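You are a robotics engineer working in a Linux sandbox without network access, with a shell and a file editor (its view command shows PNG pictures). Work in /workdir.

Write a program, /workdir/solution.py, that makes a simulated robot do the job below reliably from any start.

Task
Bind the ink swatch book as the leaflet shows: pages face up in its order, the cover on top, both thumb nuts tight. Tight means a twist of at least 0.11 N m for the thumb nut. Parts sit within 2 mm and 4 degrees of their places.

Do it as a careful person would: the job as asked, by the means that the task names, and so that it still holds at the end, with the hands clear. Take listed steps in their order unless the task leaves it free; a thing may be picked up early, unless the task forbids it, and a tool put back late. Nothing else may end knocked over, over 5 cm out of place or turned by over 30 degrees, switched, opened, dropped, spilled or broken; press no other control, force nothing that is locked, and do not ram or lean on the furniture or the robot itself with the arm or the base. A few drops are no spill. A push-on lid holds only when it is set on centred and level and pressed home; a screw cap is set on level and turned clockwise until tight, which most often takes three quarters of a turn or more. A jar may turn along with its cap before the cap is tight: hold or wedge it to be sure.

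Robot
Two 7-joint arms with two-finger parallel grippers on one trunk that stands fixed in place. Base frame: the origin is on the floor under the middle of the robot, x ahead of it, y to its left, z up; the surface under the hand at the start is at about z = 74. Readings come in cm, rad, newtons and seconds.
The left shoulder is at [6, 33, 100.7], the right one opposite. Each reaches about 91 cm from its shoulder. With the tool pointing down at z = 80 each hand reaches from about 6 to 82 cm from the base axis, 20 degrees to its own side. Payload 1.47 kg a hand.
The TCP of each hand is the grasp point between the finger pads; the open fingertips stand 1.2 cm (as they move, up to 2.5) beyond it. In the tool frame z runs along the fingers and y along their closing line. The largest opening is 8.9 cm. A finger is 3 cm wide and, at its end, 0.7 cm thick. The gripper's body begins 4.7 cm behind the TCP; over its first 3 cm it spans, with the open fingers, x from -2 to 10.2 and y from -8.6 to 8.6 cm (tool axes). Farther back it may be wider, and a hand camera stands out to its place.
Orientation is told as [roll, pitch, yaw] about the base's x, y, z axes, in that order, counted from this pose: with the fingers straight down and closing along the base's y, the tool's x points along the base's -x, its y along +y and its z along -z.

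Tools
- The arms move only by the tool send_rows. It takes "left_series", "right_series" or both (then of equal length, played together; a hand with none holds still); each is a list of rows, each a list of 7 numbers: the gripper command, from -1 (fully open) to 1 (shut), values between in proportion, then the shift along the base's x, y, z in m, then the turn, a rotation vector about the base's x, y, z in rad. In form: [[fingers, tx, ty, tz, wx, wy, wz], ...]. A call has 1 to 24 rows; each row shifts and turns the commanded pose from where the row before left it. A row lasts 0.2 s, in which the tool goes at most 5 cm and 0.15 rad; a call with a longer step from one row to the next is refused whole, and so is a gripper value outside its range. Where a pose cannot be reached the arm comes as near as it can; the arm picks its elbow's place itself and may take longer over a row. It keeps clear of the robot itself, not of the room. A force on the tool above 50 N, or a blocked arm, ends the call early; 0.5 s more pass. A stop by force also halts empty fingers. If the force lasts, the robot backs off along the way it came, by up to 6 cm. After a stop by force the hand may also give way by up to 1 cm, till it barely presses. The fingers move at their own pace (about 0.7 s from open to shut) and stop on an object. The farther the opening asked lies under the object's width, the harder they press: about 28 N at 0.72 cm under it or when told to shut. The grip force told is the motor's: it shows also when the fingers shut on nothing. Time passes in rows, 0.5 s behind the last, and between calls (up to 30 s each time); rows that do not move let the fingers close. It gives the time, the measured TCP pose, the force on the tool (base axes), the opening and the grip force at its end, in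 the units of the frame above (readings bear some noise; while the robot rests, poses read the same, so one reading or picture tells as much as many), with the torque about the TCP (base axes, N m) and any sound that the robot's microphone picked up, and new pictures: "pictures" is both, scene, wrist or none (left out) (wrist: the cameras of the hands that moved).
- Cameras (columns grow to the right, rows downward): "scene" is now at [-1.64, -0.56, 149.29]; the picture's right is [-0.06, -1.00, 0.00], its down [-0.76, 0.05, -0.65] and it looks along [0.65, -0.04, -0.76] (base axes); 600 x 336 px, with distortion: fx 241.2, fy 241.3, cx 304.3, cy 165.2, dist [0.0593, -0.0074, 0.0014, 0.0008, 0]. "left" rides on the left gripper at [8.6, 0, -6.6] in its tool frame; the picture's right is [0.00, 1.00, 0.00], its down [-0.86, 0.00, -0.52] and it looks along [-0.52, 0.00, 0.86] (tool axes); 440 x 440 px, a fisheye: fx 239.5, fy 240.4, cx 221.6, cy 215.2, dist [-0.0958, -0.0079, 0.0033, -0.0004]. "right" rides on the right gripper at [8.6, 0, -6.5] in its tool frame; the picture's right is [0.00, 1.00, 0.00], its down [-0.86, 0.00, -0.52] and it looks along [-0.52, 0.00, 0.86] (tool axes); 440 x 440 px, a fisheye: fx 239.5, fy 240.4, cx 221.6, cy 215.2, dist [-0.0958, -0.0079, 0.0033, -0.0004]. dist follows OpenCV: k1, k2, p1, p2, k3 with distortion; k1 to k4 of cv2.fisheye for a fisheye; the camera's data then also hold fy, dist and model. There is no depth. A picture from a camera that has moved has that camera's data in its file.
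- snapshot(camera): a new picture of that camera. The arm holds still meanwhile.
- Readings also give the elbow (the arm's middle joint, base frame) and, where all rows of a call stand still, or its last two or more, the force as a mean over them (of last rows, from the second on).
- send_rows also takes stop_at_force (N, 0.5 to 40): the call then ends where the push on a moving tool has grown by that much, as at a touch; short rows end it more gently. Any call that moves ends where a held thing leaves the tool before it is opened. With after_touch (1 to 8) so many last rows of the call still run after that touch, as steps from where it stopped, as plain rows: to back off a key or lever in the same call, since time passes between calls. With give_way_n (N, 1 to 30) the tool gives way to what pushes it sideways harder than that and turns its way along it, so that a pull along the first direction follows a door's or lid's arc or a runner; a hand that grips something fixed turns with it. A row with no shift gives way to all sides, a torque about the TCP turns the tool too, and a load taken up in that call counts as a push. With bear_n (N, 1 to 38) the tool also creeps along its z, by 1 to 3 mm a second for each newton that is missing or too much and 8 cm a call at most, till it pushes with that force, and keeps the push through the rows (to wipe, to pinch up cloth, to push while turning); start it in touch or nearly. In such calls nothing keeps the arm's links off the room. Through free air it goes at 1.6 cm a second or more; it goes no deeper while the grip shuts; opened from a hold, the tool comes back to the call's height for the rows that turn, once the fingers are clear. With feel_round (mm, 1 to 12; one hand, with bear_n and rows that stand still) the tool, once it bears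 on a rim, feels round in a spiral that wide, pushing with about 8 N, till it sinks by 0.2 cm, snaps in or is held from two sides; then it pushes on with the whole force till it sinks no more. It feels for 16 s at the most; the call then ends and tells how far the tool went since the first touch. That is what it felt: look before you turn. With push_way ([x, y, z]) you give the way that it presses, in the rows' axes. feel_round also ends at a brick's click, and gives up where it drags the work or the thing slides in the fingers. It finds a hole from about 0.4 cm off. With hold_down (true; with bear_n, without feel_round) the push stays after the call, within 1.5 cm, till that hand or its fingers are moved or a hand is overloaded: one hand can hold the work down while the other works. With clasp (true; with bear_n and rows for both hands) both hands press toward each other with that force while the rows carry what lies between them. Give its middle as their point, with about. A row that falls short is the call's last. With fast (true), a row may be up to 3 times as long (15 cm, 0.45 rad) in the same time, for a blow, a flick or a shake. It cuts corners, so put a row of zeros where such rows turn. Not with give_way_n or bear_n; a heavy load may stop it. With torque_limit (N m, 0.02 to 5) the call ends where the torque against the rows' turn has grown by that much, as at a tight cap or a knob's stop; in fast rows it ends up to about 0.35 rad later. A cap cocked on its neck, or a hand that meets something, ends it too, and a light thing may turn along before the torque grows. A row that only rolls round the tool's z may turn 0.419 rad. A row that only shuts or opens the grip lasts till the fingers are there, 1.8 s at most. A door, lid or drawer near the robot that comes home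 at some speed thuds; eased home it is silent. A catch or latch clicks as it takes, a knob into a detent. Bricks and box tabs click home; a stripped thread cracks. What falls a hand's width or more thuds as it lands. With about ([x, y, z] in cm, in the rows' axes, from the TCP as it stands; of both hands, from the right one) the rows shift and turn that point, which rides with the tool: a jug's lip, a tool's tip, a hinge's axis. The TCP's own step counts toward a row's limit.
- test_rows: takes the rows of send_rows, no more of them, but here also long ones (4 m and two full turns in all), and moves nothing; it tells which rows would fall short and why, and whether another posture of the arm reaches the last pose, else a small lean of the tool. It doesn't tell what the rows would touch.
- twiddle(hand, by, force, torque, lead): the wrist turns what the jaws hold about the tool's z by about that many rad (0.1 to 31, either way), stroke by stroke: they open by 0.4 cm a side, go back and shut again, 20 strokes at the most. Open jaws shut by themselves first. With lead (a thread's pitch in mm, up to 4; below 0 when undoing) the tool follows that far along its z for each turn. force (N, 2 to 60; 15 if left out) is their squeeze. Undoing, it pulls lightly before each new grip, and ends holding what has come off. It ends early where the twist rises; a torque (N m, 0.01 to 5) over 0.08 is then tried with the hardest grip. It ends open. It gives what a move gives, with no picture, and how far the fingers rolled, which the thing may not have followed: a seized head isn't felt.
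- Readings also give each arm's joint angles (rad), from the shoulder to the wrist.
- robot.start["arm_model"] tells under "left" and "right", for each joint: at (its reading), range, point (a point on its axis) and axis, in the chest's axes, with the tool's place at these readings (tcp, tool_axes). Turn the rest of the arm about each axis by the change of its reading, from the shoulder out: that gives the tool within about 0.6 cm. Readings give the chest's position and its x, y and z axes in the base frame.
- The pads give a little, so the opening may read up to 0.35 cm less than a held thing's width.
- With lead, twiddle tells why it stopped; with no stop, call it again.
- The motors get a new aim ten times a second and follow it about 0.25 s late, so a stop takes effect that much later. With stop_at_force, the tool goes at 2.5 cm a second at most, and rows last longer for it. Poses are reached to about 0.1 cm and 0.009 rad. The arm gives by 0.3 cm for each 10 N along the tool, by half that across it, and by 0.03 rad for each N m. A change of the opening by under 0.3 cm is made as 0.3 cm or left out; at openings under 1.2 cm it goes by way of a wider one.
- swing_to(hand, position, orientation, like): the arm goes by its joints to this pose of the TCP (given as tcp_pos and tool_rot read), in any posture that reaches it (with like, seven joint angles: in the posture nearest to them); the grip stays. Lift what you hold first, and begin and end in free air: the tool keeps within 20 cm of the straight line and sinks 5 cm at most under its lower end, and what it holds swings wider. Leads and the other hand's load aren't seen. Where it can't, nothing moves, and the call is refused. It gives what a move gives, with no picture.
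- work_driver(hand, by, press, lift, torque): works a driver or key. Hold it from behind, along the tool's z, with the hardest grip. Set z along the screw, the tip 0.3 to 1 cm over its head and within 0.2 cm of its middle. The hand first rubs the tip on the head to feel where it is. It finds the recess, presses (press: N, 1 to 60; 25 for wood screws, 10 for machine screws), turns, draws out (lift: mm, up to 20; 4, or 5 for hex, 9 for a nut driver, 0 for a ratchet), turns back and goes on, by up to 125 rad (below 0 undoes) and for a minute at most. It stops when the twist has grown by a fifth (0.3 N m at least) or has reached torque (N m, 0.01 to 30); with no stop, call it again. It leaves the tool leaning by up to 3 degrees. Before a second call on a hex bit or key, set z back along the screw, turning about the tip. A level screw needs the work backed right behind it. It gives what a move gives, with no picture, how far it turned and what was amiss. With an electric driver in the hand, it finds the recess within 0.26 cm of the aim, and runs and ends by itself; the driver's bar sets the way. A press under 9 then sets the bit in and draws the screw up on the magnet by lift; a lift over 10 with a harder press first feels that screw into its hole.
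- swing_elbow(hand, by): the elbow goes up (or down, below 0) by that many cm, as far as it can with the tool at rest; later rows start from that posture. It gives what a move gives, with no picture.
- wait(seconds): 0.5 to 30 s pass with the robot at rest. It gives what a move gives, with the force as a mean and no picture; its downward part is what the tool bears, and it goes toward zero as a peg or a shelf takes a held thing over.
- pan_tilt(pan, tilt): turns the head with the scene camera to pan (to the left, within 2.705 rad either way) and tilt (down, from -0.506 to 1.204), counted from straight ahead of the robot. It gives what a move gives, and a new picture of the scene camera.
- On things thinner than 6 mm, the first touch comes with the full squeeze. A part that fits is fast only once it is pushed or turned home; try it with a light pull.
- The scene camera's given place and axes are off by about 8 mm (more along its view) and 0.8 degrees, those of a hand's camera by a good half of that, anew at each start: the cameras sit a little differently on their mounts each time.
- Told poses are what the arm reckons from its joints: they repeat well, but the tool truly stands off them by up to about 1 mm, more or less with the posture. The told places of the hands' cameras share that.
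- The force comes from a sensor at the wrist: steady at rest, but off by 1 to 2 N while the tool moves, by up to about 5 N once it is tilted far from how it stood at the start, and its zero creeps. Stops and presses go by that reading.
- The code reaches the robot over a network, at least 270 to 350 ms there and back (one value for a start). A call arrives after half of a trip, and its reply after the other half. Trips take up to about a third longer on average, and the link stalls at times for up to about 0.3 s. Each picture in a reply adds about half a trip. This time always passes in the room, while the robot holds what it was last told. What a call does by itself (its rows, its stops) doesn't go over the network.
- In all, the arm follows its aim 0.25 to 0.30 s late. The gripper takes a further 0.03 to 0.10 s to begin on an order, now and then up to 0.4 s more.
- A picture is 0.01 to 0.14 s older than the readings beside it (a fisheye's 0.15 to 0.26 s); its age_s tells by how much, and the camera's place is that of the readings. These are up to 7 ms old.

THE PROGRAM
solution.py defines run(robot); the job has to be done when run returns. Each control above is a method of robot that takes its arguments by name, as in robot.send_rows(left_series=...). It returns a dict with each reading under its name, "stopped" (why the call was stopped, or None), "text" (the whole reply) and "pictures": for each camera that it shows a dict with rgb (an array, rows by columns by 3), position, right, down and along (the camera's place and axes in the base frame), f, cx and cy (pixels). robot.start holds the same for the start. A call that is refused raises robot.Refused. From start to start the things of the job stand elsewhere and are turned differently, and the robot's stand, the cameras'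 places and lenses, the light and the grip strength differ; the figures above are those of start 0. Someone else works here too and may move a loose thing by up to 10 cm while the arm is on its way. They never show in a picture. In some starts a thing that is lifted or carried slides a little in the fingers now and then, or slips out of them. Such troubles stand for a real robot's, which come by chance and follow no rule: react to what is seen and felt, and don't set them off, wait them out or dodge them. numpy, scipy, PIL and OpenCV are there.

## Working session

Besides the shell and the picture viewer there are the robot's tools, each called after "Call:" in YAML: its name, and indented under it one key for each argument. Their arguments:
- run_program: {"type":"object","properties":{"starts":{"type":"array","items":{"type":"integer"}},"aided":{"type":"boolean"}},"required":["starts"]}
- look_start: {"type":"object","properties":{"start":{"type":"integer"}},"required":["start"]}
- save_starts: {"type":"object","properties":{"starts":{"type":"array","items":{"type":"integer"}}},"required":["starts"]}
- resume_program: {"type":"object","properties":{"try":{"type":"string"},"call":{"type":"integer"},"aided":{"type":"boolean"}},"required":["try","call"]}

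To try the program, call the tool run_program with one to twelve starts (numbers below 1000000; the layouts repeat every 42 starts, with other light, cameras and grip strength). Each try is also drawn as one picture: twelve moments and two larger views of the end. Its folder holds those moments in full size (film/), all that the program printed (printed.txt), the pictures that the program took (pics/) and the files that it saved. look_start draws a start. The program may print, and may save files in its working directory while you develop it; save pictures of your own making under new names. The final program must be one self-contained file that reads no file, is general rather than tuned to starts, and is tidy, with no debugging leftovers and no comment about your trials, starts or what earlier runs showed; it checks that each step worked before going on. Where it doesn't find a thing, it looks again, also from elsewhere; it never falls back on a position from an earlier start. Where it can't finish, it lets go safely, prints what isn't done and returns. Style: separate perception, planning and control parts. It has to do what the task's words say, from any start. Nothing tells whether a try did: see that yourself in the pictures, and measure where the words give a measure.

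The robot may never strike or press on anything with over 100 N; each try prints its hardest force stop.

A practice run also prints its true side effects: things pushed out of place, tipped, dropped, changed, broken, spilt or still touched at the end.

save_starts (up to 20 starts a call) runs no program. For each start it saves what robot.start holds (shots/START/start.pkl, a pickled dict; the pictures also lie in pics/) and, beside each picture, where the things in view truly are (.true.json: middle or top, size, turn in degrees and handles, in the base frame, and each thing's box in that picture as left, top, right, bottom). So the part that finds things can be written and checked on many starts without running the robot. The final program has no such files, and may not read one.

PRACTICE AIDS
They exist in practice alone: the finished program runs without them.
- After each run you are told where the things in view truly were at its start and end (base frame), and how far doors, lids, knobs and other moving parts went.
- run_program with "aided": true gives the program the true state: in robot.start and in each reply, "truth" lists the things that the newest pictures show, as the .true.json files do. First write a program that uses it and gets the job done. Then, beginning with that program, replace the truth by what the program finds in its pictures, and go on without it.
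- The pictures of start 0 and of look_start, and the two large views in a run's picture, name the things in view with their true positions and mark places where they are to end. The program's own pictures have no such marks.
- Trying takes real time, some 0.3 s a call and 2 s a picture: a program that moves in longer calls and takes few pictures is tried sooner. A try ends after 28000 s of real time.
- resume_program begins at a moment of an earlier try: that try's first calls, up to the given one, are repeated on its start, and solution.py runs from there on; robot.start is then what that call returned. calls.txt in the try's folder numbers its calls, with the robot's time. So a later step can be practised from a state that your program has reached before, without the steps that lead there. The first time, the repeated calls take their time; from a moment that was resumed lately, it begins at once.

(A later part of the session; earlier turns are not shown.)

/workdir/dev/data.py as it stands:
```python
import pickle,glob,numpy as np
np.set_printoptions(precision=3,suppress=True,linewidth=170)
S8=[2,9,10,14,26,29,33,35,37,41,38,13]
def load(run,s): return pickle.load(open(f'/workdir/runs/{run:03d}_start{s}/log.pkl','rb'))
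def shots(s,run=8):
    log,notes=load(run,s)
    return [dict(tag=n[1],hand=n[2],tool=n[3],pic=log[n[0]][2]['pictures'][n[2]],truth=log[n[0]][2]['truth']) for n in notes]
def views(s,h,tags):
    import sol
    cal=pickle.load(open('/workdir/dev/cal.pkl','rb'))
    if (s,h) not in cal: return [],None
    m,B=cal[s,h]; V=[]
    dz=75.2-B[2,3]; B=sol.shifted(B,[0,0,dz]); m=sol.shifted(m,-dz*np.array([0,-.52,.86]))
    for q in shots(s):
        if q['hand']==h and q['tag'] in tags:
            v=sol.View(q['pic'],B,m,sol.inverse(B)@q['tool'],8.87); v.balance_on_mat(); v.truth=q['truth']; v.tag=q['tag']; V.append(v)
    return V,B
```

```bash
cd /workdir/dev; cat src/a_head.py; cat src/d_plan.py
```

```text
"""Binds the ink swatch book: pages and cover onto the posts, then both thumb nuts tight.

Lengths are in cm and angles in rad. Poses are 4 x 4 matrices in board axes unless said otherwise.
The file has five parts: known shapes, perception, planning, control and the job.
"""
from collections import namedtuple
from contextlib import suppress
from copy import copy
from functools import lru_cache
from itertools import permutations, product

import cv2
import numpy as np
from scipy.ndimage import gaussian_filter1d
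from scipy.optimize import least_squares
from scipy.spatial.transform import Rotation


# =============================================================================
# Known shapes and geometry
# =============================================================================

Rect = namedtuple("Rect", "x depth length")  # middle along x, size along x, size along y
Sheet = namedtuple("Sheet", "name outline label")

# Board axes: the origin is the middle of the top of the wooden frame round the
# binding plate, x points to the book's spine. A sheet's axes lie likewise on its top.
FRAME = Rect(0, 8.2, 15.7)
POCKET = Rect(0, 5.8, 13.3)
BOARD = Rect(-1.95, 28.0, 54.0)
MAT = Rect(-1.95, 27.2, 53.2)
TABLE_Z, BOARD_Z, MAT_Z, RISER_Z, POST_TIP_Z = -1.2, -0.45, -0.3, 0.5, 2.1
RISER_Y, RISER_WIDTH = 3.0, 0.8  # a sheet lies on two such bars at first
POST_X, POST_Y = 1.55, 4.6
POSTS = {"left": np.array([POST_X, POST_Y, 0]), "right": np.array([POST_X, -POST_Y, 0])}

# Leaflet axes: the origin is the middle of its foot, x runs up its face.
LEAFLET = Rect(15.5, 31.0, 42.0)
LEAFLET_SLOPE = 1.05
STRIPES_AT, STRIPE_WIDTH = np.array([3.0, -13.3, 0]), 0.6

SHEET_THICKNESS, HOLE_INSET, HOLE_RADIUS = 0.23, 1.3, 0.28
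PAGES = [Sheet(name, Rect(0, depth, 13.2), Rect(-0.6, depth - 2.4, 12.0))
         for name, depth in (("green", 5.4), ("gold", 4.8), ("red", 4.2), ("blue", 3.6))]
COVER = Sheet("cover", Rect(0, 3.0, 13.2), Rect(0, 1.8, 6.0))

# Nut axes: the origin is the middle of its head, z points away from its collar.
NUT_RADIUS, NUT_HEAD, COLLAR_RADIUS, NUT_FOOT = 1.025, 0.8, 0.7, 0.7
NUT_OUTLINE = Rect(0, 2 * NUT_RADIUS, 2 * NUT_RADIUS)
THREAD_TOP_Z, THREAD_PITCH = 1.7, 0.09

# Colours once a picture has been balanced on the mat.
COLOURS = {
    "mat": (62, 82, 105), "table": (92, 105, 116), "wood": (122, 113, 86), "plate": (37, 40, 43),
    "paper": (159, 174, 181), "green": (50, 82, 65), "gold": (140, 126, 62), "red": (103, 42, 44),
    "blue": (48, 73, 129), "cover": (113, 98, 72),
}

TABLE_GUESS = 74.0
FULL_OPENING, FINGER_WIDTH = 8.87, 3.0
X, Y, Z = np.eye(3)
SIDES = np.array([1, -1])
TOOL_DOWN = np.diag([-1.0, 1.0, -1.0])


class Trouble(Exception):
    """A step did not work out."""


class Stuck(Trouble):
    """An arm did not get where it was sent."""


def rotation(vector):
    return Rotation.from_rotvec(vector).as_matrix()


def rotation_vector(matrix):
    return Rotation.from_matrix(matrix).as_rotvec()


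def pose_of(position=(0, 0, 0), axes=np.eye(3)):
    pose = np.eye(4)
    pose[:3, :3], pose[:3, 3] = axes, position
    return pose


def nudge(six):
    """The pose made of a shift and a rotation vector."""
    return pose_of(six[:3], rotation(six[3:]))


def shifted(pose, shift):
    return pose_of(shift) @ pose


def inverse(pose):
    return np.linalg.inv(pose)


def carry(pose, points):
    """Points given in the axes of a pose, in the axes that the pose is given in."""
    return np.asarray(points, float) @ pose[:3, :3].T + pose[:3, 3]


def unit(vectors):
    return vectors / (np.linalg.norm(vectors, axis=-1, keepdims=True) + 1e-12)


def bearing(vector):
    return np.arctan2(vector[1], vector[0])


def yaw_of(pose):
    return bearing(pose[:3, 0])


def tilt_of(pose):
    return np.arccos(np.clip(pose[2, 2], -1, 1))


def difference(a, b):
    """The shift and the turn that lead from pose b to pose a."""
    return a[:3, 3] - b[:3, 3], rotation_vector(a[:3, :3] @ b[:3, :3].T)


def gap(a, b):
    """Distance and angle between two poses."""
    return np.linalg.norm(difference(a, b), axis=1)


def grown(rect, margin):
    return Rect(rect.x, rect.depth + 2 * margin, rect.length + 2 * margin)


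def outside(rect, points):
    """How far points lie outside a rectangle (below 0: inside)."""
    return np.maximum(np.abs(points[..., 0] - rect.x) - rect.depth / 2, np.abs(points[..., 1]) - rect.length / 2)


def lattice(xs, ys, z=0.0):
    x, y = np.meshgrid(xs, ys, indexing="ij")
    return np.stack([x, y, np.full_like(x, z, dtype=float)], -1)


def circle(count):
    angles = np.arange(count) * 2 * np.pi / count
    return np.stack([np.cos(angles), np.sin(angles), 0 * angles], -1)


def holes_of(sheet):
    return np.array([[sheet.outline.depth / 2 - HOLE_INSET, y, 0] for y in (POST_Y, -POST_Y)])


def tool_axes(yaw, lean=0.0, roll=0.0):
    """The tool pointing down, leant about its closing line (camera up) and rolled across that."""
    return rotation(yaw * Z) @ rotation(roll * X) @ rotation(lean * Y) @ TOOL_DOWN


def tip_depth(opening):
    """How far the fingertips stand beyond the TCP; they swing on 5.5 cm links."""
    return np.sqrt(5.5 ** 2 - (opening / 2 - 0.9) ** 2) - 3.0


def gripper_boxes(opening):
    """Corners of boxes round the fingers and the body, in tool axes."""
    half, tip = opening / 2, tip_depth(opening)
    finger = [((-1.0, 1.0), (half, half + 0.7), (tip - 2.0, tip)),
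              ((-1.6, 1.6), (half, half + 0.7), (tip - 4.5, tip - 1.2)),
              ((-1.2, 1.2), (half, half + 1.4), (tip - 4.5, tip - 1.7)),
              ((-1.8, 1.8), (half, half + 2.2), (tip - 7.0, tip - 3.6)),
              ((-1.5, 1.5), (half, half + 4.4), (tip - 7.0, tip - 5.0))]
    boxes = [np.array(list(product(*box))) * [1, side, 1] for box in finger for side in (1, -1)]
    return boxes + [np.array(list(product((-2, 3.8), np.linspace(-5.5, 5.5, 9), (-6.0, -4.5))))]


@lru_cache(maxsize=64)
def hand_points(opening):
    """Points on the fingers, the body, the camera and the wrist, in tool axes."""
    half, tip = opening / 2, tip_depth(opening)
    sections = [(1.5, 0.7, 0.0), (1.5, 0.7, 1.2), (1.5, 1.4, 1.9), (1.8, 2.2, 3.6), (1.8, 4.4, 5.0)]
    fingers = [lattice(np.linspace(-wide, wide, 5), side * (half + np.linspace(0, thick, 3)), tip - back)
               for wide, thick, back in sections for side in (1, -1)]
    body = [lattice(np.linspace(-2, 4, 4), np.linspace(-6, 6, 7), -4.5),
            lattice(np.linspace(4, 11, 5), np.linspace(-2.5, 2.5, 3), -4.5),
            lattice([12.0], [-2.5, 2.5], -8.0)]
    wrist = [6 * circle(8) - back * Z for back in (9, 15, 21, 28)]
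    return np.concatenate([part.reshape(-1, 3) for part in fingers + body + wrist])


# =============================================================================
# Planning
# =============================================================================

TRAVEL_Z = POST_TIP_Z + 1.2  # the fingertips' height on the way
SHEET_BITE, LEAST_BITE = 0.65, 0.12  # how far the fingertips reach under a sheet's face
NUT_BITES = (0.6, 0.4, 0.2, 0.0, -0.2)  # how far they reach beyond a nut's middle; the last barely holds
STEEP, SHOVE_OPENING = 0.35, 1.3  # a sheet with such a slope across its width may need a push first
SHEET_PLAY, NUT_OPENING = 1.2, 3.3  # how much wider than a sheet, and how wide for a nut, the fingers open

# Which hand takes a sheet to what pose, with the tool's pose in the sheet's axes.
SheetMove = namedtuple("SheetMove", "cost hand hold goal")


class Reach:
    """The poses that one arm can give its tool.

    The wrist angle is 0 with the camera on the side away from the shoulder."""

    UPPER_ARM, FOREARM, SPAN = 29.7, 35.1, 64.0
    WRIST_OFFSET, WRIST_LENGTH, WRIST_RANGE = 7.6, 24.7, 2.65

    def __init__(self, shoulder):
        self.shoulder = shoulder

    def stretch(self, tool):
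        """The way from the shoulder to the wrist, along and across the tool."""
        x, y, z = (tool[:3, 3] - self.shoulder) @ tool[:3, :3]
        return z - self.WRIST_LENGTH, np.hypot(x, y) - self.WRIST_OFFSET

    def slack(self, tool):
        return self.SPAN - np.hypot(*self.stretch(tool))

    def bend(self, tool):
        """The angle between forearm and tool; the arm moves badly when they are nearly in line."""
        length = np.hypot(*self.stretch(tool))
        cosine = (self.FOREARM ** 2 + length ** 2 - self.UPPER_ARM ** 2) / (2 * self.FOREARM * length)
        return bearing(self.stretch(tool)) - np.arccos(min(cosine, 1))

    def inward(self, place):
        return unit((self.shoulder - place) * [1, 1, 0])

    def yaw_for(self, place, wrist):
        return bearing(self.inward(place)) + wrist

    def coordinates(self, tool):
        """Position, tilt about x and y, and wrist angle."""
        axes = tool[:3, :3] @ TOOL_DOWN
        yaw = np.arctan2(axes[1, 0] - axes[0, 1], axes[0, 0] + axes[1, 1])
        wrist = (yaw - self.yaw_for(tool[:3, 3], 0) + np.pi) % (2 * np.pi) - np.pi
        return np.r_[tool[:3, 3], rotation_vector(axes @ rotation(-yaw * Z))[:2], wrist]

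    def tool_at(self, coordinates):
        place, tilt = coordinates[:3], np.r_[coordinates[3:5], 0]
        return pose_of(place, rotation(tilt) @ tool_axes(self.yaw_for(place, coordinates[5])))

    def wrist(self, tool):
        return self.coordinates(tool)[5]

    def allows(self, tool):
        return self.slack(tool) > 0.4 and self.bend(tool) > 0.3 and abs(self.wrist(tool)) < self.WRIST_RANGE


class Layout:
    """What is known to lie where."""

    def __init__(self):
        self.leaflet = pose_of((15, 0, TABLE_Z), rotation(-LEAFLET_SLOPE * Y))  # kept clear till it is seen
        self.sheets = {}  # the poses of loose sheets
        self.risers = {}  # the tops of the risers that they lay on at first
        self.nuts = []  # the places of loose nuts
        self.bound = []  # the sheets on the posts, from the bottom up
        self.capped = []  # the names of the posts that carry a nut
        self.mishaps = 0  # how often the present step has failed
        self.dice = np.random.default_rng(0)

    def whim(self):
        """A random cost that grows with the mishaps, so that a failed plan is not just repeated."""
        return 0.1 * self.mishaps * self.dice.random()

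    def place_of(self, sheet):
        level = self.bound.index(sheet) if sheet in self.bound else len(self.bound)
        return pose_of((POST_X + HOLE_INSET - sheet.outline.depth / 2, 0, (level + 1) * SHEET_THICKNESS))

    def without(self, sheet):
        rest = copy(self)
        rest.sheets = {other: pose for other, pose in self.sheets.items() if other != sheet}
        return rest

    def book(self):
        return [(self.place_of(sheet), sheet.outline) for sheet in self.bound]

    def tops(self):
        """The upper faces (pose, outline) of everything on the table."""
        tops = [(pose_of(BOARD_Z * Z), BOARD), (pose_of(MAT_Z * Z), MAT), (np.eye(4), FRAME), *self.book(),
                (shifted(self.leaflet, -1.3 * X), grown(LEAFLET, 1.0))]
        tops += [(pose_of(post + POST_TIP_Z * Z), Rect(0, 0.6, 0.6)) for post in POSTS.values()]
        tops += [(pose_of(POSTS[name] + POST_TIP_Z * Z), NUT_OUTLINE) for name in self.capped]
        tops += [(pose, sheet.outline) for sheet, pose in self.sheets.items()]
        tops += [(pose @ pose_of(y * Y), Rect(0, sheet.outline.depth - RISER_WIDTH, RISER_WIDTH))
                 for sheet, pose in self.risers.items() for y in (RISER_Y, -RISER_Y)]
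        return tops + [(pose_of(place + NUT_RADIUS * Z), NUT_OUTLINE) for place in self.nuts]

    def drawings(self):
        """The flat things (pose, outline) that show parts which are not there."""
        return [(shifted(self.leaflet, -X), grown(LEAFLET, 1.0))]

    def not_nuts(self):
        """The flat things on which nothing counts as a loose nut."""
        screens = self.drawings() + ([] if COVER in self.bound else self.book())
        screens += [(pose_of(POSTS[name] + THREAD_TOP_Z * Z), grown(NUT_OUTLINE, 0.6)) for name in self.capped]
        return screens + [(pose, grown(sheet.outline, 0.4)) for sheet, pose in self.sheets.items()]

    def floor(self, points, margin=0.2):
        """The height of whatever stands under or over these points."""
        heights = np.full(points.shape[:-1], TABLE_Z)
        for pose, outline in self.tops():
            offsets = points - pose[:3, 3]
            offsets[..., 2] = -offsets[..., :2] @ pose[:2, 2] / pose[2, 2]
            covered = outside(outline, offsets @ pose[:3, :3]) < margin
            heights[covered] = np.maximum(heights, pose[2, 3] + offsets[..., 2])[covered]
        return heights

    def headroom(self, tool, *openings):
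        """How far the hand could sink before it meets something."""
        points = carry(tool, np.concatenate([hand_points(opening) for opening in openings]))
        return np.min(points[:, 2] - self.floor(points))

    def free_spots(self, room, near):
        """Points of the mat with this rectangle of bare mat round them, the nearest first."""
        spots = lattice(np.arange(-13, 10.0), np.arange(-24, 25.0), MAT_Z).reshape(-1, 3)
        probes = lattice(np.linspace(-1, 1, 9) * room.depth / 2, np.linspace(-1, 1, 11) * room.length / 2)
        bare = np.all(np.abs(self.floor(spots[:, None] + probes.reshape(-1, 3)) - MAT_Z) < 0.01, 1)
        return sorted(spots[bare], key=lambda spot: np.linalg.norm(spot - near))


def levelled(pose, height):
    return pose_of((*pose[:2, 3], height), rotation(yaw_of(pose) * Z))


def flattened(pose):
    """A sheet's measured pose without a slight slope across its width, which pictures tell poorly."""
    slope = pose[2, 0] if abs(pose[2, 0]) < 0.1 else 0.0
    return pose @ pose_of(axes=rotation(slope * Y))


def settled_sheet(pose):
    """A sheet's measured pose, made exact where it lies flat on the risers, the mat or the table."""
    for support in (RISER_Z, MAT_Z, TABLE_Z):
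        if abs(pose[2, 3] - support - SHEET_THICKNESS) < 0.25 and abs(pose[2, 0]) < 0.05 and abs(pose[2, 1]) < 0.015:
            return levelled(pose, support + SHEET_THICKNESS)
    return pose


def settled_nut(pose, layout):
    """A nut's measured pose, made exact where it stands on its collar or lies on its face."""
    floor = np.median(layout.floor(pose[:3, 3] + 0.5 * circle(7), margin=0))
    for axes, height in ((np.eye(3), NUT_FOOT), (rotation(np.pi * X), NUT_HEAD / 2)):
        if pose[:3, 2] @ axes[:, 2] > np.cos(0.25):
            resting = abs(pose[2, 3] - floor - height) < 0.4
            return pose_of((*pose[:2, 3], floor + height if resting else pose[2, 3]), axes)
    return pose


def in_free_air(tool, opening, reach, layout):
    """A tool pose raised to travel height and drawn in till it is in reach and clear of everything."""
    tool = shifted(tool, max(0.0, TRAVEL_Z - carry(tool, hand_points(opening))[:, 2].min()) * Z)
    for _ in range(150):
        if reach.slack(tool) >= 0 and layout.headroom(tool, opening) > 0.8:
            return tool
        tool = shifted(tool, 0.25 * reach.inward(tool[:3, 3]))
    raise Trouble("there is no free way for the hand")


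def route(start, goal, opening, reach, layout):
    """Poses in free air from over one pose to over another, turning the way that the wrist can."""
    first, last = reach.coordinates(start), reach.coordinates(goal)
    count = 2 + int(max(np.linalg.norm((last - first)[:3]) / 3.5, np.linalg.norm((last - first)[3:]) / 0.4))
    return [in_free_air(reach.tool_at(via), opening, reach, layout) for via in np.linspace(first, last, count)]


def pinch(tips, axes, width):
    """The tool pose that has the middle of its fingertips at this point."""
    return pose_of(tips - tip_depth(width) * axes[:, 2], axes)


def span(sheet, hold):
    """How far apart the fingers are on a sheet."""
    return np.abs(hold[:3, 1]) @ (sheet.outline.depth, 0, SHEET_THICKNESS)


def deepest_hold(sheet, offset, axes, start, goal, layout):
    """A hold on a sheet, as deep as the things round it allow, and how far the fingers then reach under its face."""
    width = span(sheet, axes)
    hold = pinch(offset * Y + (SHEET_BITE + abs(axes[2, 1]) * sheet.outline.depth / 2) * axes[:, 2], axes, width)
    threading = shifted(goal, (POST_TIP_Z - 0.2 - goal[2, 3]) * Z)
    room = min(layout.headroom(start @ hold, width, width + SHEET_PLAY) / -(start @ hold)[2, 2],
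               layout.headroom(threading @ hold, width) / -(threading @ hold)[2, 2])
    corners = lattice(FINGER_WIDTH * SIDES / 2, width * SIDES / 2, tip_depth(width) + min(0.0, room))
    return hold @ pose_of(min(0.0, room - 0.15) * Z), -carry(hold, corners)[..., 2].min(0).max()


def sheet_move(sheet, start, goal, reaches, layout):
    """The handiest way to take a sheet from one pose to another; its cost is infinite if there is none."""
    rolls = np.r_[0.04 * np.arange(-3, 4), np.arcsin(start[2, 0]) * np.array([0.6, 0.8, 1])]
    choices = product((0, 1, -1, 2, -2, 3, -3, 4, -4), 0.1 * np.arange(-2, 5), np.unique(rolls), SIDES)
    ranked = sorted((0.004 * abs(offset) ** 3 + 1.3 * abs(lean) + 3 * abs(roll) + layout.whim(),
                     offset, lean, roll, way) for offset, lean, roll, way in choices)
    best, least_bite = SheetMove(np.inf, None, None, goal), LEAST_BITE / (1 + layout.mishaps)
    for least_cost, offset, lean, roll, way in ranked:
        if least_cost > best.cost:
            break
        hold, bite = deepest_hold(sheet, offset, tool_axes(way * np.pi / 2, lean, way * roll), start, goal, layout)
        for hand, reach in reaches.items():
            if bite > least_bite and reach.allows(start @ hold) and reach.allows(goal @ hold):
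                camera_outward = way * reach.inward(goal[:3, 3]) @ goal[:3, 1] < 0
                cost = (least_cost + 0.4 * max(0.0, SHEET_BITE / bite - 1) + 0.25 * camera_outward
                        + 0.1 / (1 + reach.slack(start @ hold)))
                best = min(best, SheetMove(cost, hand, hold, goal), key=lambda move: move.cost)
    return best


def plan_sheet_move(sheet, start, reaches, layout):
    """A sheet's next move: to its place, or first onto the mat, where it can be taken better."""
    place = layout.place_of(sheet)
    best = sheet_move(sheet, start, place, reaches, layout)
    middle = np.mean([reach.shoulder for reach in reaches.values()], 0) * Y - 10 * X
    room = Rect(0, sheet.outline.depth + 3.2, sheet.outline.length + 1)
    for spot in layout.free_spots(room, middle)[:24:4] if best.cost > 1.4 else []:
        flat = pose_of(spot + SHEET_THICKNESS * Z)
        relay = sheet_move(sheet, start, flat @ pose_of(axes=rotation(-np.arcsin(start[2, 0]) * Y)), reaches, layout)
        if relay.cost < np.inf and sheet_move(sheet, flat, place, reaches, layout).cost < np.inf:
            return relay if relay.cost + 1 < best.cost else best
    if best.cost == np.inf:
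        raise Trouble(f"neither hand can take the {sheet.name} sheet")
    return best


def plan_shove(sheet, pose, reaches, layout):
    """The hand, its first pose and the shift with which it pushes a leaning sheet half off the frame."""
    low = pose[2, 3] - abs(pose[2, 0]) * sheet.outline.depth / 2
    pushes = sorted(product(SIDES, np.arange(-2, 2.1, 0.25), (0, 0.15, 0.3), (0.2, 0.6, 1.0), (0, np.pi)),
                    key=lambda push: abs(push[1]) + push[2] + push[3] - 0.3 * push[0] * pose[:2, 1] @ pose[:2, 3])
    for way, across, lean, height, turn in pushes:
        flat = levelled(pose, low + height)
        tips = carry(flat, (across, -way * (sheet.outline.length / 2 + 2.5), 0))
        start, ahead = pinch(tips, tool_axes(yaw_of(flat) + turn, lean), SHOVE_OPENING), way * flat[:3, 1]
        shift = max(3.0, FRAME.length / 2 + 1 - ahead @ flat[:3, 3]) * ahead
        path = [shifted(start, share * shift) for share in np.linspace(0, 1, 16)]
        hands = [hand for hand, reach in reaches.items() if reach.allows(path[0]) and reach.allows(path[-1])]
        if hands and all(layout.headroom(tool, SHOVE_OPENING) > 0.15 for tool in path):
            return max(hands, key=lambda hand: reaches[hand].slack(start)), start, shift
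    raise Trouble(f"neither hand can push the {sheet.name} sheet off the posts")


def plan_setting_aside(tool, load, reach, layout):
    """The tool pose that sets a held thing of this outline down on bare mat, turned as it is."""
    for spot in layout.free_spots(grown(load, 2.0), tool[:3, 3]):
        goal = pose_of(spot + tip_depth(load.depth) * Z, tool[:3, :3])
        if reach.slack(goal) > 1:
            return goal
    return tool


def nut_hold(centre, yaw, lean, bite=0.4, offset=0.0):
    """The tool pose that holds the nut at this place by its rim."""
    axes = tool_axes(yaw, lean)
    return pinch(centre + axes @ [offset, 0, bite], axes, 2 * NUT_RADIUS)


def stroke_yaws(post, lean, reach):
    """The tool's yaws, in clockwise order, at which it reaches a nut on this post with this lean."""
    yaws = reach.yaw_for(post, np.arange(2.4, -2.41, -0.1))
    return [yaw for yaw in yaws if reach.allows(nut_hold(post + POST_TIP_Z * Z, yaw, lean))]


def turning_lean(post, reach):
    """The least lean with which a hand can make good strokes on this post; infinite if there is none."""
    return next((lean for lean in (0, 0.15, 0.3, 0.45, 0.6) if len(stroke_yaws(post, lean, reach)) > 18), np.inf)


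def nut_grasps(nut, leans, offsets, bites, reach, layout):
    """The ways (cost, lean, tool pose) in which a hand can take a nut by its rim."""
    centre, axis = nut[:3, 3], nut[:3, 2]
    flat = abs(axis[2]) > 0.9
    yaws = np.arange(24) * np.pi / 12 + (0 if flat else bearing(axis))
    pinches = sorted((abs(offset) + 3 * (0.6 - bite) ** 2, offset, bite) for offset, bite in product(offsets, bites))
    for yaw, lean in product(yaws, leans):
        askew = abs(tool_axes(yaw)[:, 1] @ axis)
        if askew > 0.27 or not reach.allows(nut_hold(centre, yaw, lean)):
            continue
        for weakness, offset, bite in pinches:
            tool = nut_hold(centre, yaw, lean, bite, offset)
            if layout.headroom(tool, 2 * NUT_RADIUS, NUT_OPENING) > 0.15:
                cramped = layout.headroom(tool, NUT_OPENING + 1.2) < 0
                cost = (weakness + 2 * askew + 0.5 * abs(lean) + 0.2 * cramped
                        + 0.03 * abs(reach.wrist(tool) - 1.5) + layout.whim())
                yield cost, lean, tool
                break


def plan_nut_to_post(nut, post, reach, layout):
    """The handiest firm grasp with which a hand takes an upright nut and starts it on a post; or None."""
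    lean = turning_lean(post, reach)
    if nut[2, 2] < 0.999 or lean > 0.3:
        return None
    return min(nut_grasps(nut, [lean], [0], NUT_BITES[:-1], reach, layout), key=lambda grasp: grasp[0], default=None)


def plan_righting(nut, reach, layout):
    """How to take a nut and with what lean to set it down so that it falls upright, or else on its rim; or None."""
    options = []
    offsets = np.arange(-0.9, 1.0, 0.3)
    for cost, _, tool in nut_grasps(nut, np.arange(-0.45, 0.7, 0.15), offsets, NUT_BITES, reach, layout):
        axis, held = nut[:3, 2] @ tool[:3, :3], carry(inverse(tool), nut[:3, 3])
        for release in np.arange(-0.3, 1.25, 0.15):
            tilt = np.arccos(np.clip((tool_axes(0, release) @ axis)[2], -1, 1))
            shortfall = 3 * np.clip(tilt - 0.45, 0, 0.6) + 6 * max(0, tilt - 1.8)
            fall = FINGER_WIDTH / 2 * abs(np.sin(release)) + held[0] * np.sin(release)
            options.append((cost + 0.3 * (fall + abs(release) + tilt) + shortfall, tool, release))
    return min(options, key=lambda option: option[0], default=None)


def plan_staging(nut, tool, lean, hand, reaches, layout):
    """The tool pose that sets a held nut down on bare mat where both hands reach it."""
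    reach, held = reaches[hand], carry(inverse(tool), nut[:3, 3])
    # Sideways, a deep lean does not fold the wrist over, and a nut left on its rim can be taken either way round.
    wrists = np.copysign(1.3, reach.wrist(tool)) * SIDES
    for spot, wrist in product(layout.free_spots(Rect(0, 8.0, 8.0), nut[:3, 3]), wrists):
        if all(other.slack(nut_hold(spot, 0, 0)) > 2 for other in reaches.values()):
            axes = tool_axes(reach.yaw_for(spot, wrist), lean)
            upright = abs((axes @ tool[:3, :3].T @ nut[:3, 2])[2])
            goal = pose_of(spot + (1.15 - 0.35 * upright ** 2) * Z - axes @ held, axes)
            room = layout.headroom(goal, 2 * NUT_RADIUS, NUT_OPENING)
            if reach.allows(goal) and room > -1.5:
                return shifted(goal, max(0.0, 0.1 - room) * Z)
    raise Trouble("there is no room on the mat for a nut")
```

```bash
cd /workdir/dev; cat src/e_arm.py; cat build.sh; cat dropexp2.py; cat dsum.py; cat t22.py; ls; ls -d /workdir/*/ | head
```

```text
# =============================================================================
# Control
# =============================================================================

STILL = (np.zeros(3), np.zeros(3))


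class Arm:
    """One arm with its gripper and camera. Each arm has its own estimate of where the board is."""

    HOME_POSTURE = [0.2, 0.3, 0, 1.7, 0, 1.1, -2.55]

    def __init__(self, robot, name):
        self.robot, self.name = robot, name
        self.side = 1 if name == "left" else -1
        self.reading = robot.start
        self.board, self.mount = pose_of((60, 0, TABLE_GUESS - TABLE_Z)), np.eye(4)
        self.grip, self.aim = FULL_OPENING, self.measured

    def read(self, key):
        return np.asarray(self.reading[f"{self.name}_{key}"])

    @property
    def measured(self):
        """The tool's pose in the base frame."""
        return pose_of(self.read("tcp_pos"), Rotation.from_euler("xyz", self.read("tool_rot")).as_matrix() @ TOOL_DOWN)

    @property
    def tool(self):
        return inverse(self.board) @ self.measured

    @property
    def target(self):
        return inverse(self.board) @ self.aim

    @property
    def opening(self):
        return float(self.read("opening"))

    @property
    def twist(self):
        return float(self.read("wrist_torque")[2])

    @property
    def wrist_folded(self):
        return self.read("joint angles")[5] < 0.2 or abs(self.read("joint angles")[4]) > 1.6

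    @property
    def reach(self):
        return Reach(carry(inverse(self.board), (6, 33 * self.side, 100.7)))

    def track_aim(self, gain=1.0):
        """Rows count from the commanded pose, which is not told: it is estimated from where the tool arrives."""
        shift, turn = difference(self.measured, self.aim)
        self.aim = pose_of(self.aim[:3, 3] + gain * shift, rotation(gain * turn) @ self.aim[:3, :3])

    def call(self, control, **arguments):
        try:
            self.reading = getattr(self.robot, control)(**arguments)
        except self.robot.Refused as refusal:
            self.track_aim()
            raise Stuck(f"the {self.name} arm refused to move") from refusal

    def send(self, steps, **options):
        """Plays steps (shift and turn in the base frame); gives the reason if they were stopped."""
        fingers = float(np.clip(1 - 2 * self.grip / FULL_OPENING, -1, 1))
        rows = [[fingers, *map(float, shift / 100), *map(float, turn)] for shift, turn in steps]
        for first in range(0, len(rows), 24):
            self.call("send_rows", **{f"{self.name}_series": rows[first:first + 24]}, **options)
            if self.reading["stopped"]:
                trace("stopped", self.name, self.reading["stopped"][30:62], self.reading["stopped"][-22:], self.tool[:3, 3], self.read("ft_force"))  # dev
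                self.track_aim()
                return self.reading["stopped"]
        return None

    def follow(self, poses, pace=4.0, spin=0.14, **options):
        """Moves through poses, by at most `pace` and `spin` a row; gives the reason if it was stopped."""
        steps = []
        for pose in poses:
            shift, turn = difference(self.board @ pose, self.aim)
            count = int(np.ceil(max(np.linalg.norm(shift) / pace, np.linalg.norm(turn) / spin, 0.1)))
            steps += [(shift / count, turn / count)] * count
            self.aim = self.board @ pose
        return self.send(steps, **options)

    def move(self, *poses, **options):
        """Moves through free air and comes to rest."""
        stopped = self.follow(poses + poses[-1:], **options)
        if stopped and "left the tool" in stopped:
            raise Trouble("a part has slipped from the fingers")
        if stopped or np.any(gap(self.measured, self.aim) > (0.7, 0.06)):
            trace("short", self.name, gap(self.measured, self.aim), self.read("joint angles"), self.target[:3, 3], [l for l in self.reading["text"].split("\n") if "reach" in l])  # dev
            self.track_aim()
            raise Stuck(f"the {self.name} hand did not arrive")
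        self.track_aim(0.4)

    def rise(self, height, **options):
        self.move(shifted(self.target, height * Z), **options)

    def lower(self, pose, force, pace=0.25):
        """Moves slowly to a pose; tells whether it met something on the way."""
        return self.follow([pose], pace=pace, stop_at_force=force) is not None

    def bear_down(self, force, **options):
        """Sinks till the tool presses on something with this force."""
        self.send([STILL] * 10, bear_n=force, push_way=[0, 0, -1], **options)
        self.track_aim()

    def travel(self, goal, layout):
        """Rises to free air and goes to the free air nearest to a pose."""
        self.move(*route(self.target, goal, max(self.grip, self.opening), self.reach, layout))

    def set_fingers(self, width):
        if width != self.grip:
            self.grip = width
            self.send([STILL] * 2)

    def take(self, width, squeeze):
        """Shuts the fingers on a thing of this width and checks that it is there."""
        self.set_fingers(width - squeeze)
        trace("take", self.name, width, self.opening, self.read("gripper_force"), self.read("ft_force"))  # dev
        if not self.holds(width):
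            raise Trouble("the fingers missed")

    def holds(self, width):
        return self.read("gripper_force") > 2 and abs(self.opening - width) < 0.45

    def rest(self):
        self.call("wait", seconds=0.5)

    def look(self):
        picture = self.robot.snapshot(camera=self.name)["pictures"][self.name]
        view = View(picture, self.board, self.mount, self.tool, self.opening)
        view.balance_on_mat()
        self.robot.note("look", self.name, self.board, self.mount, self.tool, self.opening)  # dev
        return view

    def swing_home(self):
        """Goes high over the arm's own side of the table, with the elbow up and the wrist unwound."""
        self.call("swing_to", hand=self.name, position=[48, 24 * self.side, 100],
                  orientation=[0, 0, 0.4 * self.side], like=self.HOME_POSTURE)
        self.track_aim()

    def unwind(self):
        """Goes up from the table and home, to get out of an awkward posture."""
        self.follow([shifted(self.target, 8 * Z + 4 * self.reach.inward(self.target[:3, 3]))], pace=2)
        self.swing_home()

    def park(self, layout):
        """Goes out of the other hand's way."""
        place = carry(inverse(self.board), (52, 42 * self.side, 97))
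        self.travel(self.reach.tool_at(np.r_[place, 0, 0, self.reach.wrist(self.target).clip(-2, 2)]), layout)
#!/bin/bash
# build.sh: sol.py (dev, with recorder) ; build.sh dev -> solution.py with recorder ; build.sh final -> clean solution.py
cd /workdir/dev; cat src/[a-z]_*.py rec.py > sol.py
[ "$1" = dev ] && cp sol.py ../solution.py
[ "$1" = final ] && cat src/[a-z]_*.py | grep -v '# dev$' > ../solution.py
exit 0

# ---- experiment: let every sheet go once over the posts, to practise the recovery
_rng = None; _dropped = set()
_thread = SheetWork.thread
def thread(self, arm, hold):
    global _rng
    if _rng is None: _rng = np.random.default_rng(int(abs(arm.robot.start['left_tcp_pos'][0]) * 100))
    if self.sheet.name in _dropped: return _thread(self, arm, hold)
    _dropped.add(self.sheet.name)
    arm.move(shifted(arm.target, [_rng.normal()*.4, _rng.normal()*1.5, 0]))
    g = arm.grip; arm.set_fingers(g + 1.5); arm.set_fingers(g)
    trace('DROP', arm.tool[:3, 3])
    raise Trouble('dropped')
SheetWork.thread = thread
def checkpoint(bench):
    trace('CHECKPOINT'); bench.withdraw(); raise SystemExit
CAP = 1100
import glob,re,sys,numpy as np
np.set_printoptions(precision=2,suppress=True)
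for f in sorted(glob.glob('/workdir/runs/%03d_*/trace.txt'%int(sys.argv[1]))):
    print('\n==',f.split('/')[3],end=''); on=False
    for l in open(f).read().split('\n'):
        w=l.split()
        if len(w)<3: continue
        if w[2]=='DROP': print('\n  D',w[0],end=' '); on=True
        if w[2] in('plan','shove'):
            v=[np.array(x.split(),float) for x in re.findall(r'\[([^\]]*)\]',l)]
            if w[2]=='plan' and abs(abs(v[0][1])-18)<.3 and v[0][2]==.73: continue
            print('|',w[3] +' c'+w[5][:3] if w[2]=='plan' else 'SHOVE',v[0].round(1),v[1],'R' if w[2]=='plan' and v[4][2]<0 else '',end=' ')
        if w[2]=='TROUBLE' and w[3]!='dropped': print('!'+w[0],' '.join(w[-3:]),end=' ')
        if w[2]=='CHECKPOINT': print('\n  DONE',w[1],end='')
import sys
from data import *
from sol import *
def dump(run,s,calls):
    log,notes=load(run,s)
    for c in calls:
        print('--',s,c)
        for i in range(c-9,c+1):
            n,kw,o=log[i]
            h='left' if 'left_series' in kw else 'right'
            if n!='send_rows': continue
            B=[x for x in notes if x[2]==h and x[0]<=i][-1][3]
            p=carry(inverse(B),o[h+'_tcp_pos']); op=o[h+'_opening']
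            print(i,h[0],len(kw[h+'_series']),'cmd %.2f'%((1-kw[h+'_series'][-1][0])/2*8.87),'op',op,'gf',o[h+'_gripper_force'],'p',p,'tip %.2f'%(p[2]-tip_depth(op)),'rot',o[h+'_tool_rot'],'F',o[h+'_ft_force'],(o['stopped'] or '')[30:50])
dump(39,378,[422,440,477,496]); dump(39,382,[196,214,270]); dump(39,410,[279])
base.py
build.sh
cal.pkl
cam.py
collect.py
data.py
dropexp.py
dropexp2.py
drops.pkl
drops.py
dsum.py
ed.py
exp1.py
exp2.py
fit0.py
fit1.py
l1.txt
l2.txt
mkexp.py
mont.py
old
pm.py
rec.py
show.py
sol.py
src
summ.py
t1.py
t10.py
t11.py
t12.py
t13.py
t14.py
t2.py
t20.py
t21.py
t22.py
t3.py
t4.py
t5.py
t7.py
t8.py
t9.py
tdrop.py
tloop.py
tnut.py
tplan.py
tshove.py
x0.npy
/workdir/dev/
/workdir/pics/
/workdir/runs/
/workdir/shots/
/workdir/start0/
```

```bash
cd /workdir/dev; ./build.sh; python3 t22.py 2>&1 | cut -c1-200; cat rec.py; cat dropexp.py
```

```text
-- 378 422
413 l 2 cmd 4.20 op 4.2 gf 0.0 p [-7.74  -4.139  4.519] tip 2.15 rot [0.002, 0.0, 1.569] F [0.4, 0.3, 0.1] 
414 l 2 cmd 4.20 op 4.2 gf 0.1 p [-7.72  -4.119  4.419] tip 2.05 rot [0.002, 0.0, 1.569] F [0.2, 0.0, 0.3] 
416 l 2 cmd 4.20 op 4.2 gf 0.0 p [-7.7   -4.049  3.699] tip 1.33 rot [0.002, 0.0, 1.569] F [0.3, 0.2, 0.1] 
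417 l 6 cmd 4.20 op 4.2 gf 0.0 p [-7.7   -4.069  2.289] tip -0.08 rot [0.002, 0.0, 1.569] F [0.1, 0.0, 0.2] 
418 l 11 cmd 4.20 op 4.2 gf 0.0 p [-7.7   -4.089  2.069] tip -0.30 rot [0.002, 0.0, 1.569] F [-0.5, 0.5, 1.2] the force on the too
419 l 1 cmd 4.20 op 4.2 gf 0.0 p [-7.69  -4.089  2.069] tip -0.30 rot [0.002, 0.0, 1.569] F [0.1, 0.3, 0.8] 
420 l 2 cmd 3.34 op 3.27 gf 0.0 p [-7.68  -4.109  2.139] tip -0.31 rot [-0.007, 0.002, 1.569] F [0.3, -0.7, 1.8] 
421 l 2 cmd 3.00 op 3.0 gf 0.3 p [-7.77  -4.099  2.159] tip -0.31 rot [-0.005, 0.002, 1.569] F [0.1, -0.2, 3.1] 
422 l 2 cmd 2.66 op 2.52 gf 0.6 p [-7.77  -4.139  2.379] tip -0.11 rot [-0.007, 0.002, 1.569] F [-1.6, 0.8, 6.4] 
-- 378 440
431 r 2 cmd 4.20 op 4.23 gf 0.1 p [-7.721 -3.172  4.509] tip 2.14 rot [0.005, 0.0, -1.567] F [0.2, 0.2, -0.8] 
432 r 2 cmd 4.20 op 4.23 gf 0.1 p [-7.741 -3.163  4.319] tip 1.95 rot [0.005, 0.0, -1.576] F [0.2, 0.2, -0.7] 
434 r 2 cmd 4.20 op 4.23 gf 0.2 p [-7.703 -3.135  3.639] tip 1.27 rot [0.005, 0.0, -1.576] F [0.0, 0.4, -0.7] 
435 r 6 cmd 4.20 op 4.23 gf 0.1 p [-7.745 -3.159  2.269] tip -0.10 rot [0.0, 0.009, -1.571] F [0.1, 0.3, -0.6] 
436 r 11 cmd 4.20 op 4.23 gf 0.1 p [-7.706 -3.16   1.999] tip -0.37 rot [0.0, 0.009, -1.571] F [0.2, 0.2, -0.3]  the force on the to
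437 r 1 cmd 4.20 op 4.23 gf 0.1 p [-7.706 -3.16   1.999] tip -0.37 rot [0.0, 0.009, -1.571] F [0.1, 0.0, -0.5] 
438 r 2 cmd 3.34 op 3.36 gf 0.1 p [-7.716 -3.16   2.059] tip -0.39 rot [0.0, 0.009, -1.571] F [0.5, 0.7, 1.5] 
439 r 2 cmd 3.00 op 3.0 gf 3.3 p [-7.726 -3.2    2.109] tip -0.36 rot [0.0, 0.009, -1.571] F [-0.2, 0.9, 2.9] 
440 r 2 cmd 2.66 op 2.52 gf 0.7 p [-7.775 -3.149  2.349] tip -0.14 rot [0.0, 0.007, -1.571] F [-2.0, -0.3, 6.2] 
-- 378 477
468 l 2 cmd 4.20 op 4.2 gf 0.1 p [-7.663 -0.168  4.349] tip 1.98 rot [0.0, -0.002, 1.569] F [0.2, 0.4, 0.0] 
470 l 2 cmd 4.20 op 4.2 gf 0.0 p [-7.663 -0.069  3.629] tip 1.26 rot [0.0, -0.002, 1.569] F [0.1, 0.1, 0.2] 
471 l 6 cmd 4.20 op 4.2 gf 0.0 p [-7.693 -0.079  2.259] tip -0.11 rot [0.0, -0.002, 1.569] F [0.2, -0.1, 0.2] 
472 l 11 cmd 4.20 op 4.2 gf 0.0 p [-7.663 -0.079  2.059] tip -0.31 rot [0.0, -0.002, 1.569] F [0.3, 0.2, 0.8] the force on the too
473 l 1 cmd 4.20 op 4.2 gf 0.0 p [-7.663 -0.079  2.059] tip -0.31 rot [0.0, -0.002, 1.569] F [0.2, 0.1, 0.6] 
474 l 2 cmd 3.34 op 3.33 gf 0.0 p [-7.683 -0.089  2.139] tip -0.31 rot [-0.002, 0.005, 1.569] F [0.6, -0.1, 2.2] 
475 l 2 cmd 3.00 op 2.91 gf 3.2 p [-7.693 -0.089  2.189] tip -0.28 rot [-0.002, 0.005, 1.567] F [-0.7, 0.6, 3.9] 
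476 l 2 cmd 2.66 op 2.67 gf 4.1 p [-7.713 -0.109  2.409] tip -0.07 rot [-0.004, 0.003, 1.567] F [-2.2, 1.5, 6.1] 
477 l 3 cmd 2.66 op 2.52 gf 0.1 p [-7.763 -0.059  3.499] tip 1.01 rot [-0.002, 0.003, 1.567] F [0.3, 0.4, 0.0] the held thing left 
-- 378 496
487 l 2 cmd 4.20 op 4.2 gf 0.0 p [-7.77  -3.209  4.589] tip 2.22 rot [0.0, -0.003, 1.562] F [0.3, 0.4, 0.0] 
488 l 2 cmd 4.20 op 4.2 gf 0.0 p [-7.631 -3.118  4.379] tip 2.01 rot [0.0, -0.003, 1.562] F [0.5, 0.2, 0.1] 
490 l 2 cmd 4.20 op 4.2 gf 0.0 p [-7.691 -3.189  3.669] tip 1.30 rot [0.002, 0.003, 1.562] F [0.0, 0.1, 0.0] 
491 l 6 cmd 4.20 op 4.2 gf 0.2 p [-7.691 -3.159  2.339] tip -0.03 rot [0.0, 0.003, 1.562] F [0.2, 0.4, 0.1] 
492 l 11 cmd 4.20 op 4.2 gf 0.1 p [-7.671 -3.159  2.059] tip -0.31 rot [0.0, 0.003, 1.562] F [-0.2, 0.6, 0.6] the force on the too
493 l 1 cmd 4.20 op 4.2 gf 0.1 p [-7.671 -3.159  2.059] tip -0.31 rot [0.0, 0.003, 1.562] F [0.0, 0.5, 0.2] 
494 l 2 cmd 3.34 op 3.33 gf 0.1 p [-7.631 -3.159  2.139] tip -0.31 rot [0.0, 0.003, 1.562] F [2.1, 0.3, 2.2] 
495 l 2 cmd 3.00 op 2.91 gf 3.7 p [-7.751 -3.189  2.199] tip -0.27 rot [-0.003, 0.002, 1.56] F [0.1, 1.0, 4.1] 
496 l 2 cmd 2.66 op 2.67 gf 0.2 p [-7.821 -3.189  2.159] tip -0.32 rot [-0.002, 0.0, 1.562] F [-0.2, 0.1, 1.2] the held thing left 
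-- 382 196
187 l 2 cmd 6.00 op 6.03 gf 0.1 p [-10.034  14.991   4.199] tip 2.12 rot [-0.003, 0.004, 1.571] F [-0.4, -0.1, -0.1] 
189 l 2 cmd 6.00 op 6.03 gf 0.0 p [-9.993 15.084  3.47 ] tip 1.39 rot [-0.003, 0.004, 1.571] F [-0.2, -0.1, -0.4] 
190 l 6 cmd 6.00 op 6.03 gf 0.1 p [-9.993 15.091  2.11 ] tip 0.03 rot [-0.003, 0.004, 1.571] F [0.2, -0.4, -0.3] 
191 l 11 cmd 6.00 op 6.03 gf 0.0 p [-9.983 15.072  1.87 ] tip -0.21 rot [-0.001, 0.004, 1.571] F [-0.4, -0.3, 0.7] the force on the too
192 l 1 cmd 6.00 op 6.03 gf 0.0 p [-9.993 15.081  1.97 ] tip -0.11 rot [-0.003, 0.004, 1.571] F [-0.2, 0.2, 0.0] 
193 l 2 cmd 5.14 op 5.14 gf 0.3 p [-9.993 15.061  2.03 ] tip -0.21 rot [-0.002, 0.003, 1.562] F [-0.3, -0.7, 1.5] 
194 l 2 cmd 4.80 op 4.81 gf 1.5 p [-10.113  15.062   2.07 ] tip -0.22 rot [0.002, 0.002, 1.564] F [-2.5, -0.3, 3.6] 
195 l 2 cmd 4.46 op 4.55 gf 3.7 p [-9.923 15.069  2.3  ] tip -0.03 rot [0.005, 0.004, 1.564] F [-1.5, 0.4, 6.2] 
196 l 3 cmd 4.46 op 4.4 gf 0.2 p [-9.993 15.024  3.419] tip 1.08 rot [0.002, 0.002, 1.564] F [-0.4, -0.2, -0.5] the held thing left 
-- 382 214
205 l 2 cmd 6.00 op 5.99 gf 0.1 p [-10.084  15.002   4.139] tip 2.05 rot [0.002, 0.002, 1.573] F [-0.5, -0.2, -0.2] 
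207 l 2 cmd 6.00 op 5.99 gf 0.1 p [-10.092  15.165   3.43 ] tip 1.34 rot [0.002, 0.004, 1.573] F [0.0, -0.1, -0.4] 
208 l 6 cmd 6.00 op 5.99 gf 0.1 p [-10.113  15.092   2.14 ] tip 0.05 rot [0.002, 0.002, 1.573] F [0.1, -0.3, -0.6] 
209 l 11 cmd 6.00 op 5.99 gf 0.0 p [-10.093  15.093   1.86 ] tip -0.23 rot [0.002, 0.002, 1.573] F [0.6, -0.3, 0.1] the force on the too
210 l 1 cmd 6.00 op 5.99 gf 0.1 p [-10.113  15.072   1.95 ] tip -0.14 rot [0.002, 0.002, 1.573] F [-0.2, 0.1, -0.5] 
211 l 2 cmd 5.14 op 5.22 gf 0.4 p [-10.093  15.052   1.99 ] tip -0.24 rot [0.002, 0.002, 1.573] F [-0.5, -0.2, 0.8] 
212 l 2 cmd 4.80 op 4.81 gf 1.0 p [-10.073  15.081   2.11 ] tip -0.18 rot [-0.002, 0.007, 1.572] F [-0.7, -0.3, 1.8] 
213 l 2 cmd 4.46 op 4.62 gf 4.4 p [-10.113  15.071   2.22 ] tip -0.10 rot [-0.005, 0.005, 1.572] F [-2.8, 0.5, 5.2] 
214 l 3 cmd 4.46 op 4.48 gf 0.0 p [-10.113  15.106   3.4  ] tip 1.07 rot [0.0, 0.007, 1.573] F [0.4, 0.0, -0.5] the held thing left 
-- 382 270
261 l 2 cmd 6.00 op 5.99 gf 0.1 p [-9.773 17.259  4.28 ] tip 2.19 rot [-0.004, 0.106, 1.574] F [-0.4, 0.0, -0.8] 
263 l 2 cmd 6.00 op 5.99 gf 0.1 p [-9.703 17.251  3.58 ] tip 1.49 rot [0.002, 0.106, 1.579] F [-0.3, -0.4, -0.6] 
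264 l 6 cmd 6.00 op 5.99 gf 0.0 p [-9.713 17.247  2.29 ] tip 0.20 rot [0.002, 0.106, 1.579] F [-0.5, 0.4, -0.4] 
265 l 11 cmd 6.00 op 5.99 gf 0.4 p [-9.713 17.249  2.03 ] tip -0.06 rot [0.002, 0.106, 1.579] F [-0.1, 0.5, -0.2] the force on the too
266 l 1 cmd 6.00 op 5.99 gf 0.1 p [-9.713 17.238  2.14 ] tip 0.05 rot [0.002, 0.106, 1.579] F [-0.1, -0.1, -1.0] 
267 l 2 cmd 5.14 op 5.22 gf 0.1 p [-9.703 17.228  2.18 ] tip -0.05 rot [0.002, 0.106, 1.579] F [0.1, -0.1, 0.3] 
268 l 2 cmd 4.80 op 4.85 gf 1.0 p [-9.743 17.238  2.19 ] tip -0.09 rot [0.003, 0.106, 1.579] F [-0.7, 0.0, 1.6] 
269 l 2 cmd 4.46 op 4.81 gf 8.3 p [-9.743 17.238  2.21 ] tip -0.08 rot [0.003, 0.104, 1.579] F [-0.9, -0.1, 1.8] 
270 l 3 cmd 4.46 op 4.81 gf 8.1 p [-9.764 17.202  3.57 ] tip 1.28 rot [0.003, 0.106, 1.579] F [-0.4, 0.1, -1.4] 
-- 410 279
270 l 2 cmd 5.40 op 5.4 gf 0.0 p [-9.721 -6.898  4.229] tip 2.03 rot [0.004, 0.002, 1.602] F [-0.5, -0.2, 0.1] 
272 l 2 cmd 5.40 op 5.4 gf 0.0 p [-9.681 -6.916  3.539] tip 1.34 rot [-0.005, 0.002, 1.602] F [-0.4, -0.1, -0.2] 
273 l 6 cmd 5.40 op 5.4 gf 0.1 p [-9.741 -6.952  2.229] tip 0.03 rot [-0.007, 0.002, 1.6] F [-0.8, -0.1, -0.2] 
274 l 11 cmd 5.40 op 5.4 gf 0.3 p [-9.741 -6.941  1.889] tip -0.31 rot [-0.006, 0.002, 1.6] F [-1.0, -0.3, 0.7] the force on the too
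275 l 1 cmd 5.40 op 5.4 gf 0.1 p [-9.741 -6.951  2.009] tip -0.19 rot [-0.007, 0.002, 1.602] F [-0.6, -0.2, 0.2] 
276 l 2 cmd 4.54 op 4.61 gf 0.1 p [-9.771 -6.971  2.009] tip -0.31 rot [-0.002, 0.002, 1.6] F [-0.5, -0.1, 0.3] 
277 l 2 cmd 4.20 op 4.21 gf 0.2 p [-9.771 -6.991  2.049] tip -0.32 rot [-0.002, 0.002, 1.6] F [-1.5, 0.6, 2.5] 
278 l 2 cmd 3.86 op 4.21 gf 9.3 p [-9.781 -6.991  2.059] tip -0.31 rot [-0.002, 0.004, 1.6] F [-1.6, 0.5, 2.7] 
279 l 3 cmd 3.86 op 3.67 gf 0.0 p [-9.751 -7.015  3.409] tip 0.99 rot [-0.002, 0.004, 1.6] F [-0.3, -0.1, -0.2] the held thing left 


# ---- development only: recording proxy
import pickle as _pk, traceback as _tb
np.set_printoptions(precision=3, suppress=True, linewidth=250, legacy='1.25')
CAP = 1700
class _Rec:
    def __init__(s, robot):
        s._r = robot; s.start = robot.start; s.Refused = robot.Refused; s.log = [('start', {}, robot.start)]; s.notes = []; s.t = 0
    def __getattr__(s, name):
        def call(**kw):
            try: o = getattr(s._r, name)(**kw)
            except s.Refused as e:
                s.log.append((name, kw, {'refused': str(e)})); trace('REFUSED', e); raise
            s.t = o.get('time_s', s.t)
            s.log.append((name, kw, o))
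            if 'heard' in o['text'] or 'sound' in o['text']: trace('SOUND', [l for l in o['text'].split('\n') if 'heard' in l or 'sound' in l])
            if s.t > CAP: raise SystemExit
            return o
        return call
    def note(s, *a): s.notes.append((len(s.log) - 1,) + a)
    def save(s): _pk.dump((s.log, s.notes), open('log.pkl', 'wb'))
_R = None
def trace(*a):
    if _R is None: return
    with open('trace.txt', 'a') as f:
        print(len(_R.log) - 1, '%.0f' % _R.t, *[round(float(v), 3) if isinstance(v, float) else str(v).replace('array', '') for v in a], file=f)
def checkpoint(bench):
    L = bench.layout
    trace('CHECKPOINT')
    _pk.dump(dict(call=len(_R.log) - 1, arms={n: dict(board=a.board, mount=a.mount, grip=a.grip, aim=a.aim) for n, a in bench.arms.items()}, at_work=bench.at_work, leaflet=L.leaflet, nuts=L.nuts, capped=L.capped, risers={s.name: p for s, p in L.risers.items()}), open('state%d.pkl' % (len(_R.log) - 1), 'wb'))
_run = run
def run(robot):
    global _R
    _R = _Rec(robot)
    try: _run(_R)
    except BaseException: trace(_tb.format_exc()[-700:]); print('EXC')
    finally: _R.save()

# ---- experiment: let every sheet go once on the way, to practise the recovery
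_rng = None; _dropped = set()
_lay = SheetWork.lay; _send = Arm.send
def lay(self, arm, hold, goal):
    global _rng
    if _rng is None: _rng = np.random.default_rng(int(abs(arm.robot.start['left_tcp_pos'][0]) * 100))
    if self.sheet.name not in _dropped and self.threaded(goal):
        _dropped.add(self.sheet.name); arm.let_go = _rng.uniform(0.3, 1.0)
    try: return _lay(self, arm, hold, goal)
    finally: arm.let_go = None
def send(self, steps, **options):
    if getattr(self, 'let_go', None) is None or len(steps) < 5: return _send(self, steps, **options)
    k = int(self.let_go * (len(steps) - 1)); self.let_go = None
    f = lambda w: float(1 - 2 * w / FULL_OPENING)
    rows = [[f(self.grip if i < k - 1 else self.grip + 1.2), *map(float, s / 100), *map(float, t)] for i, (s, t) in enumerate(steps[:k + 1])]
    rows += [[f(self.grip + 1.2)] + [0.] * 6] * 2 + [[f(self.grip)] + [0.] * 6] * 2
    self.call('send_rows', **{self.name + '_series': rows[:24]}); self.track_aim()
    trace('DROP', k, len(steps), self.tool[:3, 3])
    return 'the held thing left the tool'
SheetWork.lay = lay; Arm.send = send
def checkpoint(bench):
    trace('CHECKPOINT'); bench.withdraw(); raise SystemExit
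```

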